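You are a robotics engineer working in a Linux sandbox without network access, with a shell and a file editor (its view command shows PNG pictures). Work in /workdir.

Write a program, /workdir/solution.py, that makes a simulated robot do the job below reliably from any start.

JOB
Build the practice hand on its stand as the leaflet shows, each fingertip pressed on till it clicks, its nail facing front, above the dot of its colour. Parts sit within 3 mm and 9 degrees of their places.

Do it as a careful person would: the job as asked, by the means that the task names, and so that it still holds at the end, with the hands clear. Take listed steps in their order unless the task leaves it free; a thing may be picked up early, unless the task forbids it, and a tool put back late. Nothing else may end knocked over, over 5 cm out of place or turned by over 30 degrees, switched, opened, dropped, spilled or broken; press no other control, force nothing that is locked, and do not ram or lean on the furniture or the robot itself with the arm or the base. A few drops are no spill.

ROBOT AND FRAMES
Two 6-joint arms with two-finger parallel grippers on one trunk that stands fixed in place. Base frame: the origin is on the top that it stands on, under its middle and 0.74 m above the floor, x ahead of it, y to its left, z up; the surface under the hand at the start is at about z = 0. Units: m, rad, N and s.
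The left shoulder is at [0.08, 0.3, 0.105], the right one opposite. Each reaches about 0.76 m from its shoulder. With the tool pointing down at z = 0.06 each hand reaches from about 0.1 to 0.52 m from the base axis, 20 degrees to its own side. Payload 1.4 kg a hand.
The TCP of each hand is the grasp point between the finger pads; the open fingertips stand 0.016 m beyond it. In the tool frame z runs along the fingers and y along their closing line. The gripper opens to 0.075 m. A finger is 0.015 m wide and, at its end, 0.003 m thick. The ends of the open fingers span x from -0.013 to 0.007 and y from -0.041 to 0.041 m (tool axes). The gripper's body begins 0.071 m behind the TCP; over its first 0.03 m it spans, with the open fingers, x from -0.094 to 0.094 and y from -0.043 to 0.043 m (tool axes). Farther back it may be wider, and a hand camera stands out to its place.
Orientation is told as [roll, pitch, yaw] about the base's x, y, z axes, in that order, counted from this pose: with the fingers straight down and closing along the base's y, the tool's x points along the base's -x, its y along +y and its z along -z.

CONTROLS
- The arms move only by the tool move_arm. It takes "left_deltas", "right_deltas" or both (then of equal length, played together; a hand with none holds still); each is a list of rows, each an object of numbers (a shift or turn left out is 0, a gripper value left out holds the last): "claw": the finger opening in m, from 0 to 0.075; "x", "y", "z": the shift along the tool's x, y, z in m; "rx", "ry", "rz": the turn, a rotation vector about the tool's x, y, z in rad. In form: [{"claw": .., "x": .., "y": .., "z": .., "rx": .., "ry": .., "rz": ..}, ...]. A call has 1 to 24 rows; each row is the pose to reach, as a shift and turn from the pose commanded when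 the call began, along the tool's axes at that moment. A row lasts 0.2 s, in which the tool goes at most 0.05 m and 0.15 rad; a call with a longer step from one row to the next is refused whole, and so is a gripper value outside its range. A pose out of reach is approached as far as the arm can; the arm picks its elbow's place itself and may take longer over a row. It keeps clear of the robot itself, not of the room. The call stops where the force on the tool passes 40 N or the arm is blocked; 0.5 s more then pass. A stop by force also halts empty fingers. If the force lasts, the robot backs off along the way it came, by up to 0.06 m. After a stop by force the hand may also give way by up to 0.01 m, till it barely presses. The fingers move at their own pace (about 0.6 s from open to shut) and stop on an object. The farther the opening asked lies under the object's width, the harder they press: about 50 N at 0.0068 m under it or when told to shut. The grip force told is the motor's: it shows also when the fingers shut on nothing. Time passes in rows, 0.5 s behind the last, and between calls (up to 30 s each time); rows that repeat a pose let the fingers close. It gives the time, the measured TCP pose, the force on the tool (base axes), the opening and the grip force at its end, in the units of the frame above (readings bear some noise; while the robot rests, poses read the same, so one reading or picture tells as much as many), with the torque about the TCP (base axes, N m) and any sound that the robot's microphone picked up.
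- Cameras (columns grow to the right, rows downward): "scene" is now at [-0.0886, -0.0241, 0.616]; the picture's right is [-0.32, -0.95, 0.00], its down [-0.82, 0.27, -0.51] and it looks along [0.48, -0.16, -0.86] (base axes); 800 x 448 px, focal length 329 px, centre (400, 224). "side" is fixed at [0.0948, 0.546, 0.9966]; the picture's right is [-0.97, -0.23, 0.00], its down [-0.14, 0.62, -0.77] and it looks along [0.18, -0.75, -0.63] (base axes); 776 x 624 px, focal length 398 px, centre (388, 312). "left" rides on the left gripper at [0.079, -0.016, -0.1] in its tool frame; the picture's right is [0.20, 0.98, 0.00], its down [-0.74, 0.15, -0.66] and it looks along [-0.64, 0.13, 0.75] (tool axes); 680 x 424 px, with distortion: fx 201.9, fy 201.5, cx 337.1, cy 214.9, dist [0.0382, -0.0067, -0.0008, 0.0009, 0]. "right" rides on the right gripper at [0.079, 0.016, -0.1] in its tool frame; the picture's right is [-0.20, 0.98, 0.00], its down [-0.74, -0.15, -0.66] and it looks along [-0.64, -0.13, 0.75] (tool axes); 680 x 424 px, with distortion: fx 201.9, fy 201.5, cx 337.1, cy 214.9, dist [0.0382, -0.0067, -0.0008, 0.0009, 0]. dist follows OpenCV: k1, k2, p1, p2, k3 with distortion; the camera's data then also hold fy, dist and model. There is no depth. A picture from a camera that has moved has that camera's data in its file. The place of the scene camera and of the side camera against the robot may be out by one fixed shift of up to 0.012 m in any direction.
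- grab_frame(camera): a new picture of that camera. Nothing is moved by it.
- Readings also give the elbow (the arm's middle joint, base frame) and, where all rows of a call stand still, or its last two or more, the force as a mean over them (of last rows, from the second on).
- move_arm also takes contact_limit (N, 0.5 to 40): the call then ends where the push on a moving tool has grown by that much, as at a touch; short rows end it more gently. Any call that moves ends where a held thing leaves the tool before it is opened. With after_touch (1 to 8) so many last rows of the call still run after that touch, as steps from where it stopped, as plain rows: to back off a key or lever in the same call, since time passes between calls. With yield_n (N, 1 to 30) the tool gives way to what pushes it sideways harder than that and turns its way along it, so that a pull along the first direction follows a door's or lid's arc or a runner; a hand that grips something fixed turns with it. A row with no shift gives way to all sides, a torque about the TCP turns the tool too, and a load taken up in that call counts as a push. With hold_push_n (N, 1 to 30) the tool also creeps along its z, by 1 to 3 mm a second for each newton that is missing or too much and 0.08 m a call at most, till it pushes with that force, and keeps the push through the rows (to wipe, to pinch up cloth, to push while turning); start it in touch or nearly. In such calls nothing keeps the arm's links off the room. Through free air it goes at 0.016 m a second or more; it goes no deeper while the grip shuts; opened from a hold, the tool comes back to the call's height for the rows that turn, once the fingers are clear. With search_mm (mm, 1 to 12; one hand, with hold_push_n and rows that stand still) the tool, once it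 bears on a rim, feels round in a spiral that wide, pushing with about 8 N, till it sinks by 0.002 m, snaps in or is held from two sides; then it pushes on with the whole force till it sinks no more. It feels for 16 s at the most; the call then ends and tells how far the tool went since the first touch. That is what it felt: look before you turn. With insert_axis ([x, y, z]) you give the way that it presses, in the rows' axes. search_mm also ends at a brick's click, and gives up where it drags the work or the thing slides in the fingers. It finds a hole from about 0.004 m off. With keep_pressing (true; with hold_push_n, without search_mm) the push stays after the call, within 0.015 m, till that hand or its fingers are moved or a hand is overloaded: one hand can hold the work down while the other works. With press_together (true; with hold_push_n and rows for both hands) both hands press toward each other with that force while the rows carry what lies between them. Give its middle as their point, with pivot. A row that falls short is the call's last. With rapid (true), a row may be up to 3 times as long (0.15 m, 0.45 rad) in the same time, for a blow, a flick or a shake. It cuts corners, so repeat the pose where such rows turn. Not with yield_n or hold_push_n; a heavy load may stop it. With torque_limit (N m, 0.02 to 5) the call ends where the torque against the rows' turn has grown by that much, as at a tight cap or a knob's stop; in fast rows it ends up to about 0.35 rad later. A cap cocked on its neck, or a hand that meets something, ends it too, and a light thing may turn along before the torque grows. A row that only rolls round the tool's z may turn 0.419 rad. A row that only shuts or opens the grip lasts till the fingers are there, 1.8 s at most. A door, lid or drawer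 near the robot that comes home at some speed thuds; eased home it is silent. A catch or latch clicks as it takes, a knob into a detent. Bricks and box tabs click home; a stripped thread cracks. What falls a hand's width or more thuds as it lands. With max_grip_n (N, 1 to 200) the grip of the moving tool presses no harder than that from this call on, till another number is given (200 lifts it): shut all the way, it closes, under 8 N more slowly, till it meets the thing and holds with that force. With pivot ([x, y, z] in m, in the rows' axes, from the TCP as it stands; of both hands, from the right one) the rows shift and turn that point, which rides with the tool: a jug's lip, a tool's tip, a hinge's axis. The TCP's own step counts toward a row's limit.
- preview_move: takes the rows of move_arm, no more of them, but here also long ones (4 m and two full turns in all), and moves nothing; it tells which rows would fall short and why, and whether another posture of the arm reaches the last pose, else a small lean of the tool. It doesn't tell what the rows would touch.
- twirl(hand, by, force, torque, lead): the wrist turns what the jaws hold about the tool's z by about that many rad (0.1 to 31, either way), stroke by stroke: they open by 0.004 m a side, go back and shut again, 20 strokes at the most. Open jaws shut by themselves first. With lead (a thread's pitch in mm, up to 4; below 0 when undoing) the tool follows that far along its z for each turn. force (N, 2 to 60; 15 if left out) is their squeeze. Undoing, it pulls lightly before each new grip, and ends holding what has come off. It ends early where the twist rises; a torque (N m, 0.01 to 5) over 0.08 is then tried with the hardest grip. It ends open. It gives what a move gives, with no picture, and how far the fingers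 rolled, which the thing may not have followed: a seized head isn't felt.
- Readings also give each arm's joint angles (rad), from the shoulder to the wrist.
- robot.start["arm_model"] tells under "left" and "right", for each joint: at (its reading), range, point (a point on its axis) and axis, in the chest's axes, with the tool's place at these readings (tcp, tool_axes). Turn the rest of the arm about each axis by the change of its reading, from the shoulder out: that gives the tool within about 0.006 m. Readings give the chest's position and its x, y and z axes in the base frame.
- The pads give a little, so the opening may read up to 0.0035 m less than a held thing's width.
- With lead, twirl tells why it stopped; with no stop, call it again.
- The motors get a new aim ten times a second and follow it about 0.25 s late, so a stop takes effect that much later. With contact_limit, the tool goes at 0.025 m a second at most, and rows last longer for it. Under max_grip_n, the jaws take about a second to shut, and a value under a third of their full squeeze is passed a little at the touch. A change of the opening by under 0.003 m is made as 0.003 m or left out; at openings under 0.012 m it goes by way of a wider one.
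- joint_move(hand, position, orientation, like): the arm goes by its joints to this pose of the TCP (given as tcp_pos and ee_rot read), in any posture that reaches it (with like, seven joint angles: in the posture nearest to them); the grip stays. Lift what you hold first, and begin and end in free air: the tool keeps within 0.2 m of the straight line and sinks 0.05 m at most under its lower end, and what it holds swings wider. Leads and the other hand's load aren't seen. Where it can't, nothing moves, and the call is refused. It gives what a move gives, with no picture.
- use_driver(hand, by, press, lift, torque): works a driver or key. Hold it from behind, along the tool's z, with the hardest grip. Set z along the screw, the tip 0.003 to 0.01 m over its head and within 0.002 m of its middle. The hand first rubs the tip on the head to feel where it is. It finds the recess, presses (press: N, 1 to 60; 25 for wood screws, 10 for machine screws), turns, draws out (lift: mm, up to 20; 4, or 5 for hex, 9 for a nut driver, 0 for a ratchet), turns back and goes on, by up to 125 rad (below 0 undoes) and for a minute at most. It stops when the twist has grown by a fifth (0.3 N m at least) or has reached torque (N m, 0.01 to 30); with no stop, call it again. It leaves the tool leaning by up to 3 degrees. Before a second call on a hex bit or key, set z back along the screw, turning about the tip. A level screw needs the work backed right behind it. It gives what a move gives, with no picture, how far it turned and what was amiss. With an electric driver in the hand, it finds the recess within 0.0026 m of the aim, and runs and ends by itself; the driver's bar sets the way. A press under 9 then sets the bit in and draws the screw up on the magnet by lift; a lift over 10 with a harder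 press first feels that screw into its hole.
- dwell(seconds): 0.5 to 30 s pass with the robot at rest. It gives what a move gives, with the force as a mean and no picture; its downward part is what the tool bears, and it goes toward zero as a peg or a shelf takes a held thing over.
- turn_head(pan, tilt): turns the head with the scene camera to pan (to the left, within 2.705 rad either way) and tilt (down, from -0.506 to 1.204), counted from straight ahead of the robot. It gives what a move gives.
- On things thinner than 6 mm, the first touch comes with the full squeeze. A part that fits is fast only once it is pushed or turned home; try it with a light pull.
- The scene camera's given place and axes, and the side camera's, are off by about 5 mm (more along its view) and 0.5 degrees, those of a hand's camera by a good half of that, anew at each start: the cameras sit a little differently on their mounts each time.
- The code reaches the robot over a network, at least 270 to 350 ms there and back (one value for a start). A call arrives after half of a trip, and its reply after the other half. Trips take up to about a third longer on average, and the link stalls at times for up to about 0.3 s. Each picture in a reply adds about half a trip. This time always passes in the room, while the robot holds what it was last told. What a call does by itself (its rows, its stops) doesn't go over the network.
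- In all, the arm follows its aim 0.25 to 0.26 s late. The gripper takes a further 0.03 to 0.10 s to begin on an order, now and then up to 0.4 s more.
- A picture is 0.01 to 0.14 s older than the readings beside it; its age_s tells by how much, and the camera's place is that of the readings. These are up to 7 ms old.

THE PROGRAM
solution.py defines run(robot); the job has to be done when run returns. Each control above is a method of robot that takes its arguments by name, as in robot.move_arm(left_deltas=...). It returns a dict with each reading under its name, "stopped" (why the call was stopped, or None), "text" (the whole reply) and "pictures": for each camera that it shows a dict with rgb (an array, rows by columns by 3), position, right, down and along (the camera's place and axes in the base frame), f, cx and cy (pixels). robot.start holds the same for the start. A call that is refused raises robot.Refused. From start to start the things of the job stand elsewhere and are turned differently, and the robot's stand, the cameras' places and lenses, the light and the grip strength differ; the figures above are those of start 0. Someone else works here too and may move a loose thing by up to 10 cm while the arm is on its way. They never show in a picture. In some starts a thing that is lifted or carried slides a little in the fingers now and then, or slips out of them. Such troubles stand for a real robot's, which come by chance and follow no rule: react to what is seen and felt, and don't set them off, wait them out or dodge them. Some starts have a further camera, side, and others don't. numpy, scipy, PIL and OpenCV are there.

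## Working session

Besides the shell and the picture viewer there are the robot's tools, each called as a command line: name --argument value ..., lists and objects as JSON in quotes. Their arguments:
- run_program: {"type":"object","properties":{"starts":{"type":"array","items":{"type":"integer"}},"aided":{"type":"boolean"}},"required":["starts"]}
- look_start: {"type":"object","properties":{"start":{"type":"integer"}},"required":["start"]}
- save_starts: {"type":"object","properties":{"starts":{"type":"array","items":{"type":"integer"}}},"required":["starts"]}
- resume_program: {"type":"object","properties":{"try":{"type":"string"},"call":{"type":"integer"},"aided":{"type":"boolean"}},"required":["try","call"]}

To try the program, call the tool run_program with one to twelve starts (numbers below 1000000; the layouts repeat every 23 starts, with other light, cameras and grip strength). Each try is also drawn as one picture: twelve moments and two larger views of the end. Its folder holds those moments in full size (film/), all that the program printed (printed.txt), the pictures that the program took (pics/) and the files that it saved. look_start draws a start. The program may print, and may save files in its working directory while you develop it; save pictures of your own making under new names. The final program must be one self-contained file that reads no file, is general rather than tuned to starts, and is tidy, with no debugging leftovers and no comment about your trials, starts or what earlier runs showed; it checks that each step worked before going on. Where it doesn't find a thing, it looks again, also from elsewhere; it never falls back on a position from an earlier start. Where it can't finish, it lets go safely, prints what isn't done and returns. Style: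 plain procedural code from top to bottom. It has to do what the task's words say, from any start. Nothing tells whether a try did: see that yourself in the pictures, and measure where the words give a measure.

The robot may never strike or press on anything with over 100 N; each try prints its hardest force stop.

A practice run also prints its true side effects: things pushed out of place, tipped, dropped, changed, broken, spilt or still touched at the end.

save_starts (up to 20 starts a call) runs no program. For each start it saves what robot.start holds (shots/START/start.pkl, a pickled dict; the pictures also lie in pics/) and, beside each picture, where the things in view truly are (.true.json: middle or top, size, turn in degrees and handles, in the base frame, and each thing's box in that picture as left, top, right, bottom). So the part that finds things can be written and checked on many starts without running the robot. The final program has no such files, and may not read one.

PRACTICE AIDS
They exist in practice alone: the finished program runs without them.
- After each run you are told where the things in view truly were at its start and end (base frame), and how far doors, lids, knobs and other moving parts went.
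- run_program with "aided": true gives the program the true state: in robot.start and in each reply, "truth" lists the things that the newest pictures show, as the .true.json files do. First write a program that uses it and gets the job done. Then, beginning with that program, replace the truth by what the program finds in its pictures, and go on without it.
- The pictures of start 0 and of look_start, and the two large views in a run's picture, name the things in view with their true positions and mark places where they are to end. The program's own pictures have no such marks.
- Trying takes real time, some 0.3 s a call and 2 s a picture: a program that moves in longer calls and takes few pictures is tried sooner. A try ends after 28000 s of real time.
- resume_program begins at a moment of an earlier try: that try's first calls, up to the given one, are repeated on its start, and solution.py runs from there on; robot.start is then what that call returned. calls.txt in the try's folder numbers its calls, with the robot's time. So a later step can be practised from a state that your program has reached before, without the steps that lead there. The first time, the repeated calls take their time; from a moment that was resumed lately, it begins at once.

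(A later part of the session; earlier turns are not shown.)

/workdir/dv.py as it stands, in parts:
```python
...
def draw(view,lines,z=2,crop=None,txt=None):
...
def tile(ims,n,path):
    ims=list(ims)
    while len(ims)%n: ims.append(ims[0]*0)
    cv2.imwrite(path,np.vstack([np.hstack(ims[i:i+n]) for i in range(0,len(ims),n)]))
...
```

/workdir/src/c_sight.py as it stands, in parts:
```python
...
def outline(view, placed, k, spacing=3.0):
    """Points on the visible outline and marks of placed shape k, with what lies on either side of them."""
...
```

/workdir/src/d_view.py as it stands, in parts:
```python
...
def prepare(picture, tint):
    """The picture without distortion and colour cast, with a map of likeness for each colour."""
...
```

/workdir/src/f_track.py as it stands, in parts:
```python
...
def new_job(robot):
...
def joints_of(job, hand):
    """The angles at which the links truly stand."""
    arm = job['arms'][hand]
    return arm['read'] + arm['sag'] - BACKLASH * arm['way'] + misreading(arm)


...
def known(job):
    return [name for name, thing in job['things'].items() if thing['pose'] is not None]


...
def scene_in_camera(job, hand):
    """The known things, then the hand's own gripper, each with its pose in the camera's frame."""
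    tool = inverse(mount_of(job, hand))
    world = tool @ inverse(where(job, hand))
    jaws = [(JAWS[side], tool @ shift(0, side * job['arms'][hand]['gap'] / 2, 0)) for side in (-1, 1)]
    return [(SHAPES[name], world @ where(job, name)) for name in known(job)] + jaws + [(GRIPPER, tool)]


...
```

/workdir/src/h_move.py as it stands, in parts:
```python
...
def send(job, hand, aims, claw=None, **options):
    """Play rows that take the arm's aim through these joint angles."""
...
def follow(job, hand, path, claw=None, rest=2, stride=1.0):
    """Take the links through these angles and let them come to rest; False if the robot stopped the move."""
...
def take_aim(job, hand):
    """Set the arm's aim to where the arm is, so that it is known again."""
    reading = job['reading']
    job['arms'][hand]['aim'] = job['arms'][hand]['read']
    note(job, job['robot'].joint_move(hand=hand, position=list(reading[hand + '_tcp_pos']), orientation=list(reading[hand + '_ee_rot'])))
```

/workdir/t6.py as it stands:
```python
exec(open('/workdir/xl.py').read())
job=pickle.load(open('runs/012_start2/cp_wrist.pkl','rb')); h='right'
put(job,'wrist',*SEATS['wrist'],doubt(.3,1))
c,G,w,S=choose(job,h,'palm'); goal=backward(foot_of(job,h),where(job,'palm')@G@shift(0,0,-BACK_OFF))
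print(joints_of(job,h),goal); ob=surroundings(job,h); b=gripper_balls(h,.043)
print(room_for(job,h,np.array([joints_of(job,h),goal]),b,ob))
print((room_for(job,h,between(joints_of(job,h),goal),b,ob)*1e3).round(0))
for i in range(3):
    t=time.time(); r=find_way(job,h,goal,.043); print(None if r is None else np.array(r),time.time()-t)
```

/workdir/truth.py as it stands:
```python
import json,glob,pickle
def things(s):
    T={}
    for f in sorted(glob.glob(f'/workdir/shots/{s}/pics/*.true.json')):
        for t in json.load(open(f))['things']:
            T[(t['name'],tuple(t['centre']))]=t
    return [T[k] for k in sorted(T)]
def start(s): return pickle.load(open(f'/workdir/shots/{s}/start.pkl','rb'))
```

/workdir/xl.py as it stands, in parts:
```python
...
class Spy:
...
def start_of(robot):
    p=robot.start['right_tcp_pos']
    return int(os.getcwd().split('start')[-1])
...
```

```bash
cd /workdir; cat > solution.py <<'E'
exec(open('/workdir/xl.py').read())
def run(robot):
    h='right'; job=new_job(Spy(robot)); arm=job['arms'][h]; take_aim(job,h); rs=np.random.default_rng(start_of(robot)); LOG=[]
    for q in([.3,-.2,1.9,1.0,.6,.5],[.5,.2,1.3,1.2,0,-.8]):
        follow(job,h,list(np.linspace(joints_of(job,h),q,8)))
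        for k in range(3):
            way=rs.choice([-1,1],6)
            a=arm['read']+way*PLAY*.5
            for d in [0,.3,.3,.3,.3,.1,.1,.1,.2,.4,1.,0,0]:
                a=a+way*PLAY*d; send(job,h,[a]*2); r=job['reading']; LOG.append((a,arm['read'],way,dict(r)))
    pickle.dump(LOG,open('log.pkl','wb')); print(r['text'])
E
```

```text
(no output)
```

run_program --starts '[19]'

```text
start 19: the program ran to its end; ended at 108 s after 81 calls; force stops 0; side effects: none; picture: runs/017_start19/film.png
truly, at the start (base frame, m): hand stand middle [0.269, -0.214, 0.012], turned 143.0 degrees; practice little finger middle [0.355, -0.475, 0.033], turned -90.0 degrees; wrist piece middle [0.178, 0.144, 0.033], turned -98.0 degrees; palm piece middle [0.282, 0.128, 0.055], turned -98.0 degrees; practice finger middle [0.355, -0.397, 0.041], turned -90.0 degrees; practice long finger middle [0.355, -0.514, 0.047], turned -90.0 degrees; practice finger middle [0.355, -0.553, 0.041], turned -90.0 degrees; practice thumb middle [0.441, -0.42, 0.027], turned 160.0 degrees; blue fingertip middle [0.255, -0.436, 0.034], turned -90.0 degrees; yellow fingertip middle [0.255, -0.397, 0.034], turned -90.0 degrees; pink fingertip middle [0.255, -0.514, 0.034], turned -90.0 degrees; red fingertip middle [0.255, -0.475, 0.034], turned -90.0 degrees; finger holder middle [0.305, -0.475, 0.012], turned -90.0 degrees; palm holder middle [0.233, 0.136, 0.01], turned -98.0 degrees; practice hand leaflet middle [0.513, 0.013, 0.133], turned -93.0 degrees; purple t-shirt middle [0.449, -0.806, 0.046], its own corners (two of the hem, then the upper outer ends) [[0.547, -0.849, 0.002], [0.515, -0.83, 0.002], [0.545, -0.767, 0.031], [0.544, -0.78, 0.004]], the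 middle of its top edge [0.39, -0.785, 0.079], 12% lying open
truly, at the end (base frame, m): hand stand middle [0.269, -0.214, 0.012], turned 143.0 degrees; practice little finger middle [0.355, -0.475, 0.033], turned -90.0 degrees; wrist piece middle [0.178, 0.144, 0.033], turned -98.0 degrees; palm piece middle [0.282, 0.128, 0.055], turned -98.0 degrees; practice finger middle [0.355, -0.397, 0.041], turned -90.0 degrees; practice long finger middle [0.355, -0.514, 0.047], turned -90.0 degrees; practice finger middle [0.355, -0.553, 0.041], turned -90.0 degrees; practice thumb middle [0.441, -0.42, 0.027], turned 160.0 degrees; blue fingertip middle [0.255, -0.436, 0.034], turned -90.0 degrees; yellow fingertip middle [0.255, -0.397, 0.034], turned -90.0 degrees; pink fingertip middle [0.255, -0.514, 0.034], turned -90.0 degrees; red fingertip middle [0.255, -0.475, 0.034], turned -90.0 degrees; practice hand leaflet middle [0.513, 0.013, 0.133], turned -93.0 degrees; palm holder middle [0.233, 0.136, 0.01], turned -98.0 degrees; finger holder middle [0.305, -0.475, 0.012], turned -90.0 degrees; practice nail stick middle [0.718, -0.43, 0.014], turned -170.0 degrees
clock: 108.2
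left_tcp_pos: [0.3992, 0.2917, 0.1154]
left_ee_rot: [-0.017, -0.002, 0.007]
left_wrist_force: [-0.7, -0.8, -0.6]
left_mean force: [-0.05, 0.34, -0.12]
left_torque: [0.01, 0.03, 0.05]
left_finger_gap: 0.075
left_grasp_force: 0.0
left_joint angles: [0.012, 0.435, 0.0, 1.332, 1.374, 1.553, 0.021]
left_elbow: [0.191, 0.298, 0.344]
right_tcp_pos: [0.4225, -0.1521, 0.2088]
right_ee_rot: [-0.379, -0.179, 1.356]
right_wrist_force: [-0.4, -1.3, 1.9]
right_mean force: [-0.21, -1.04, 2.48]
right_torque: [0.08, 0.17, 0.01]
right_finger_gap: 0.075
right_grasp_force: 0.0
right_joint angles: [0.524, 0.243, 0.0, 1.264, 1.236, 1.696, -0.824]
right_elbow: [0.1321, -0.2579, 0.3611]
right joints allow a turn about the tool's z of: [2.967, -1.222]
chest position: [-0.0, 0.0001, 0.1049]
chest axes: [[1.0, 0.0, 0.0], [0.0, 1.0, 0.0], [0.0, 0.0, 1.0]]
```

```bash
cd /workdir; python3 - <<'E'
import pickle,glob,numpy as np
np.set_printoptions(precision=1,suppress=True,linewidth=200)
L=pickle.load(open(sorted(glob.glob('runs/*_start19/log.pkl'))[-1],'rb'))
A=np.array([l[0] for l in L]);R=np.array([l[1] for l in L]);Q=np.array([np.delete(l[3]['right_joint angles'],2) for l in L])
print(((R-Q)*1e3).mean(0),((R-Q)*1e3).std(0))
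for j in range(6):
    print('joint',j)
    for k in(0,1,3,4):
        s=slice(13*k,13*k+13); print('  lag',(A[s,j]-Q[s,j])*1e3)
for l in L[7:13]: print(l[3]['right_tcp_pos'],l[3]['right_ee_rot'],l[3]['right_joint angles'],l[3]['right_elbow'])
E
```

```text
[    0.3    -0.     -0.4     0.7 -1570.6     0.2] [0.8 1.1 1.4 1.2 1.1 1.1]
joint 0
  lag [ 3.9  6.   8.1  7.2  7.3  6.   6.7  5.4  6.8  8.6 11.6 11.6 11.6]
  lag [3.2 5.3 7.4 8.5 8.6 5.3 5.  5.7 7.1 9.9 9.9 9.9 9.9]
  lag [-1.1 -3.2 -3.3 -3.4 -5.5 -6.2 -6.9 -7.6 -7.  -9.8 -8.8 -8.8 -8.8]
  lag [-1.7  0.4  2.5  4.6  6.7  7.4  8.1  6.8  8.2 11.  10.  10.  10. ]
joint 1
  lag [-11.3 -16.7 -22.1 -25.5 -18.9 -20.7 -22.5 -20.3 -13.9 -17.1 -14.1 -14.1 -14.1]
  lag [ -8.2 -13.6 -17.  -15.4 -19.8 -19.6 -17.4 -19.2 -17.8 -18.  -17.  -15.  -15. ]
  lag [10.  15.4 20.8 24.2 15.6 17.4 19.2 21.  19.6 17.8 19.8 18.8 18.8]
  lag [ -7.9 -13.3 -16.7 -22.1 -22.5 -24.3 -26.1 -18.9 -22.5 -20.7 -26.7 -22.7 -22.7]
joint 2
  lag [ -8.  -11.4 -16.8 -12.2 -17.6 -17.4 -19.2 -21.  -22.6 -26.8 -23.8 -21.8 -21.8]
  lag [-10.8 -16.2 -19.6 -24.  -20.4 -18.2 -19.  -18.8 -18.4 -17.6 -19.6 -19.6 -19.6]
  lag [ -9.9 -15.3 -20.7 -24.1 -17.5 -19.3 -21.1 -20.9 -23.5 -17.7 -21.7 -20.7 -20.7]
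  lag [ -9.  -14.4 -17.8 -23.2 -26.6 -25.4 -25.2 -24.  -27.6 -32.8 -13.8 -13.8 -13.8]
joint 3
  lag [ 7.7 13.1 18.5 10.9 16.3 18.1 19.9 20.7 24.3 25.5 24.5 23.5 23.5]
  lag [ -5.6 -11.  -16.4 -21.8 -25.2 -23.  -23.8 -25.6 -27.2 -29.4 -22.4 -22.4 -22.4]
  lag [11.1 16.5 21.9 27.3 20.7 20.5 22.3 20.1 22.7 20.9 22.9 21.9 21.9]
  lag [ 8.4 13.8 17.2 22.6 25.  22.8 21.6 21.4 23.  28.2 17.2 17.2 17.2]
joint 4
  lag [-1579.5 -1584.6 -1587.7 -1592.8 -1594.9 -1596.6 -1596.3 -1596.  -1589.4 -1594.2 -1590.2 -1588.2 -1588.2]
  lag [-1579.1 -1582.2 -1587.3 -1591.4 -1592.5 -1592.2 -1593.9 -1595.6 -1589.  -1591.8 -1591.8 -1591.8 -1591.8]
  lag [-1565.8 -1562.7 -1557.6 -1552.5 -1551.4 -1549.7 -1548.  -1547.3 -1548.9 -1549.1 -1550.1 -1550.1 -1550.1]
  lag [-1562.5 -1557.4 -1552.3 -1549.2 -1551.1 -1550.4 -1548.7 -1551.  -1547.6 -1545.8 -1546.8 -1547.8 -1547.8]
joint 5
  lag [ -5.5  -9.1 -11.7 -15.3 -14.9 -16.1 -15.3 -15.5  -8.9  -9.7  -9.7  -9.7  -9.7]
  lag [ 6.5  8.1 11.7 12.3 10.9  8.1  7.3  7.5 10.9  8.7 13.7 13.7 13.7]
  lag [ -1.6  -5.2  -8.8 -12.4 -15.  -12.2 -13.4 -12.6 -14.  -11.8 -16.8 -16.8 -16.8]
  lag [ 3.6  7.2  8.8 12.4 14.  15.2 16.4 14.6 17.  15.8 15.8 13.8 13.8]
[0.3469, -0.2865, 0.1834] [-0.297, -0.679, -0.215] [0.311, -0.22, 0.0, 1.878, 1.019, 2.157, 0.489] [0.0239, -0.311, 0.363]
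[0.3457, -0.2856, 0.1859] [-0.285, -0.683, -0.211] [0.311, -0.23, 0.0, 1.876, 1.019, 2.147, 0.48] [0.0209, -0.312, 0.362]
[0.3452, -0.2849, 0.1879] [-0.284, -0.681, -0.206] [0.312, -0.234, 0.0, 1.873, 1.025, 2.145, 0.476] [0.021, -0.3127, 0.362]
[0.3423, -0.2819, 0.1974] [-0.257, -0.689, -0.201] [0.316, -0.255, 0.0, 1.852, 1.044, 2.124, 0.464] [0.0159, -0.3142, 0.3603]
[0.3422, -0.2817, 0.1975] [-0.257, -0.689, -0.201] [0.316, -0.255, 0.0, 1.85, 1.045, 2.122, 0.464] [0.0159, -0.3142, 0.3603]
[0.3422, -0.2816, 0.1977] [-0.257, -0.689, -0.201] [0.316, -0.255, 0.0, 1.85, 1.045, 2.122, 0.464] [0.016, -0.315, 0.3601]
```

```bash
cd /workdir; cat > zv.py <<'E'
"zv.py run id [id..] : zoom with the stored (post-fit) state, no refit"
exec(open('/workdir/dv.py').read())
def load(d,i):
    r=pickle.load(open(f'{d}/views/{i:03d}.pkl','rb')); job=r['state']; h=r['hand']
    for a in job['arms'].values(): a.setdefault('effort',np.zeros(6))
    v=dict(prepare(r['pic'],np.median(job['arms'][h]['tints'],0)),hand=h); return job,v,r
def lines_of(job,v,sp=2.):
    pl=scene_in_camera(job,v['hand']); return [outline(v,pl,k,sp) for k in range(len(known(job)))]
if __name__=='__main__':
    d=sys.argv[1]; crop=eval(sys.argv[2]); ims=[]
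    for i in sys.argv[3:]:
        job,v,r=load(d,int(i)); ims.append(draw(v,lines_of(job,v,3),crop[4],crop[:4],i+' '+r['tag']))
    tile(ims,min(len(ims),max(1,1700//ims[0].shape[1])),'v/t.jpg')
E
python3 zv.py runs/014_start2 "(275,110,110,135,7)" 13 14
```

```text
(no output)
```

View /workdir/v/t.jpg

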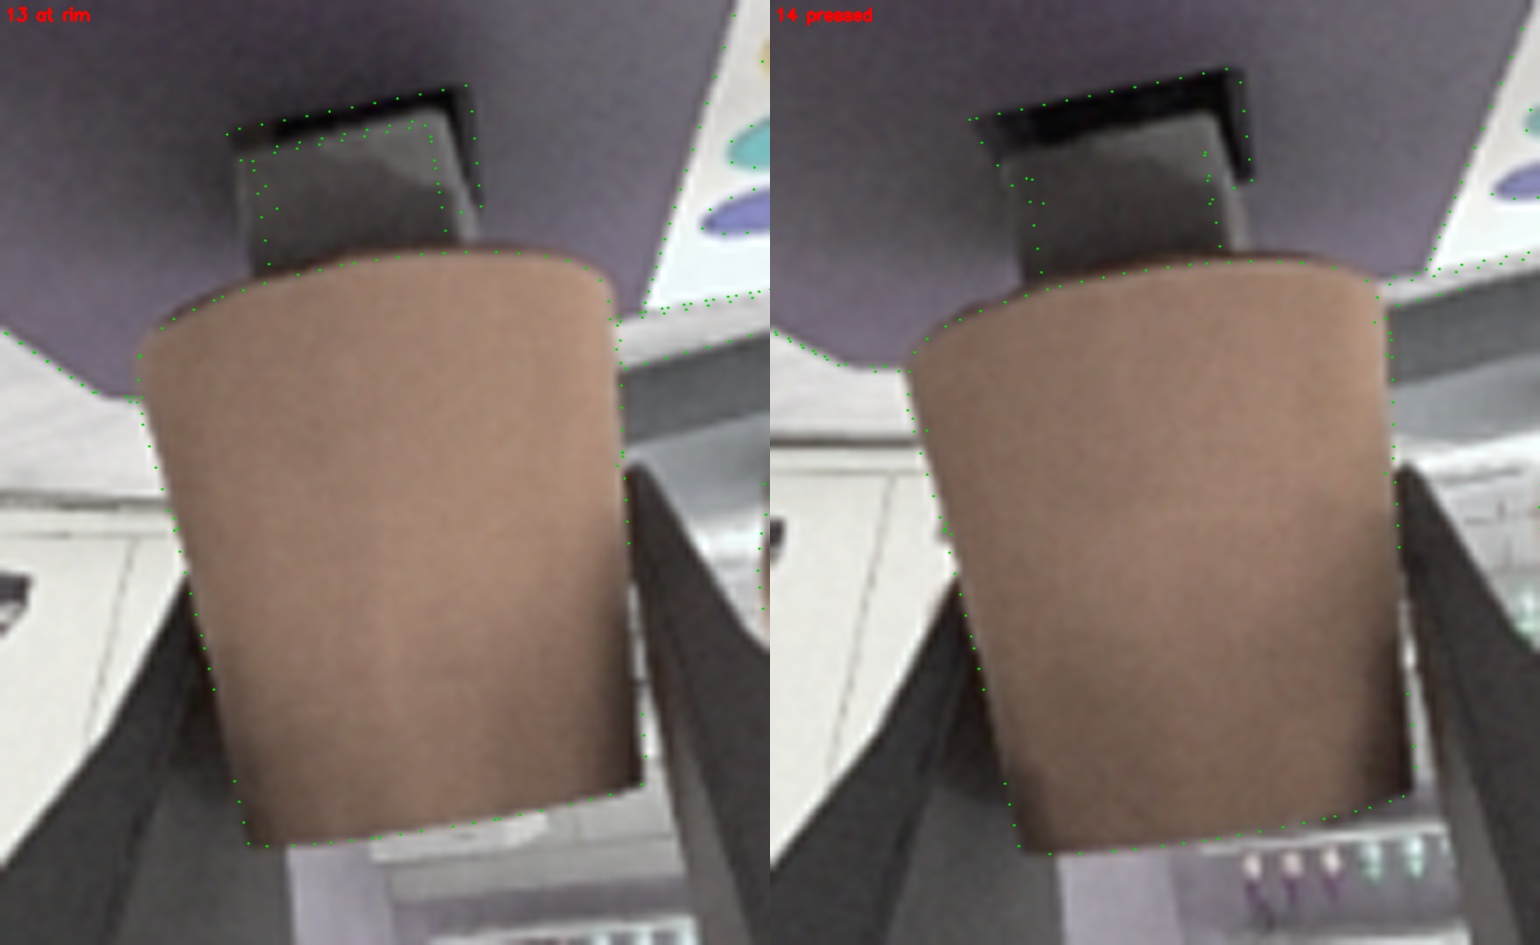

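```bash
cd /workdir; export OMP_NUM_THREADS=1 OPENBLAS_NUM_THREADS=1; sed -i 's#runs/012_start2/cp_wrist.pkl#runs/014_start19/cp_wrist.pkl#; /^put(job/d' t6.py; python3 t6.py; python3 - <<'E'
import cv2,glob,numpy as np
ims=[]
for s in(3,4,10,18):
    f=sorted(glob.glob(f'/workdir/shots/{s}/pics/*scene.png'))[0]; import json
    T=json.load(open(f.replace('.png','.true.json')))['things']; t=[t for t in T if t['name']=='finger holder'][0]; b=t['box']
    im=cv2.imread(f)[max(b[1]-15,0):b[3]+15,max(b[0]-15,0):b[2]+15]; ims.append(cv2.resize(im,(420,400),interpolation=cv2.INTER_CUBIC))
cv2.imwrite('/workdir/v/t.jpg',np.hstack(ims))
E
```

```text
grip palm cost 0.55 z66 t20 p180 0.028
[ 0.39  -0.254  2.226  1.043  0.213  1.027] [ 1.075  0.731  0.88   1.202 -0.131 -0.325]
[0.003 0.008]
[ 3. -1. -1.  1.  4.  6.  8. 10. 12. 14. 18. 22. 26. 30. 30. 30. 30. 30. 30. 30. 30. 30. 30. 30. 30. 30. 30. 30. 30. 30. 30. 30. 30. 30. 30. 30. 30. 30. 30. 30. 30. 30. 30. 30. 30. 30. 30. 30. 30. 30. 30. 30. 26. 21.
 15. 10.  5.  2. -0. -2. -3. -4. -5. -2.  1.  4.  8.]
None 4.968836545944214
None 5.302974462509155
None 5.340250492095947
```

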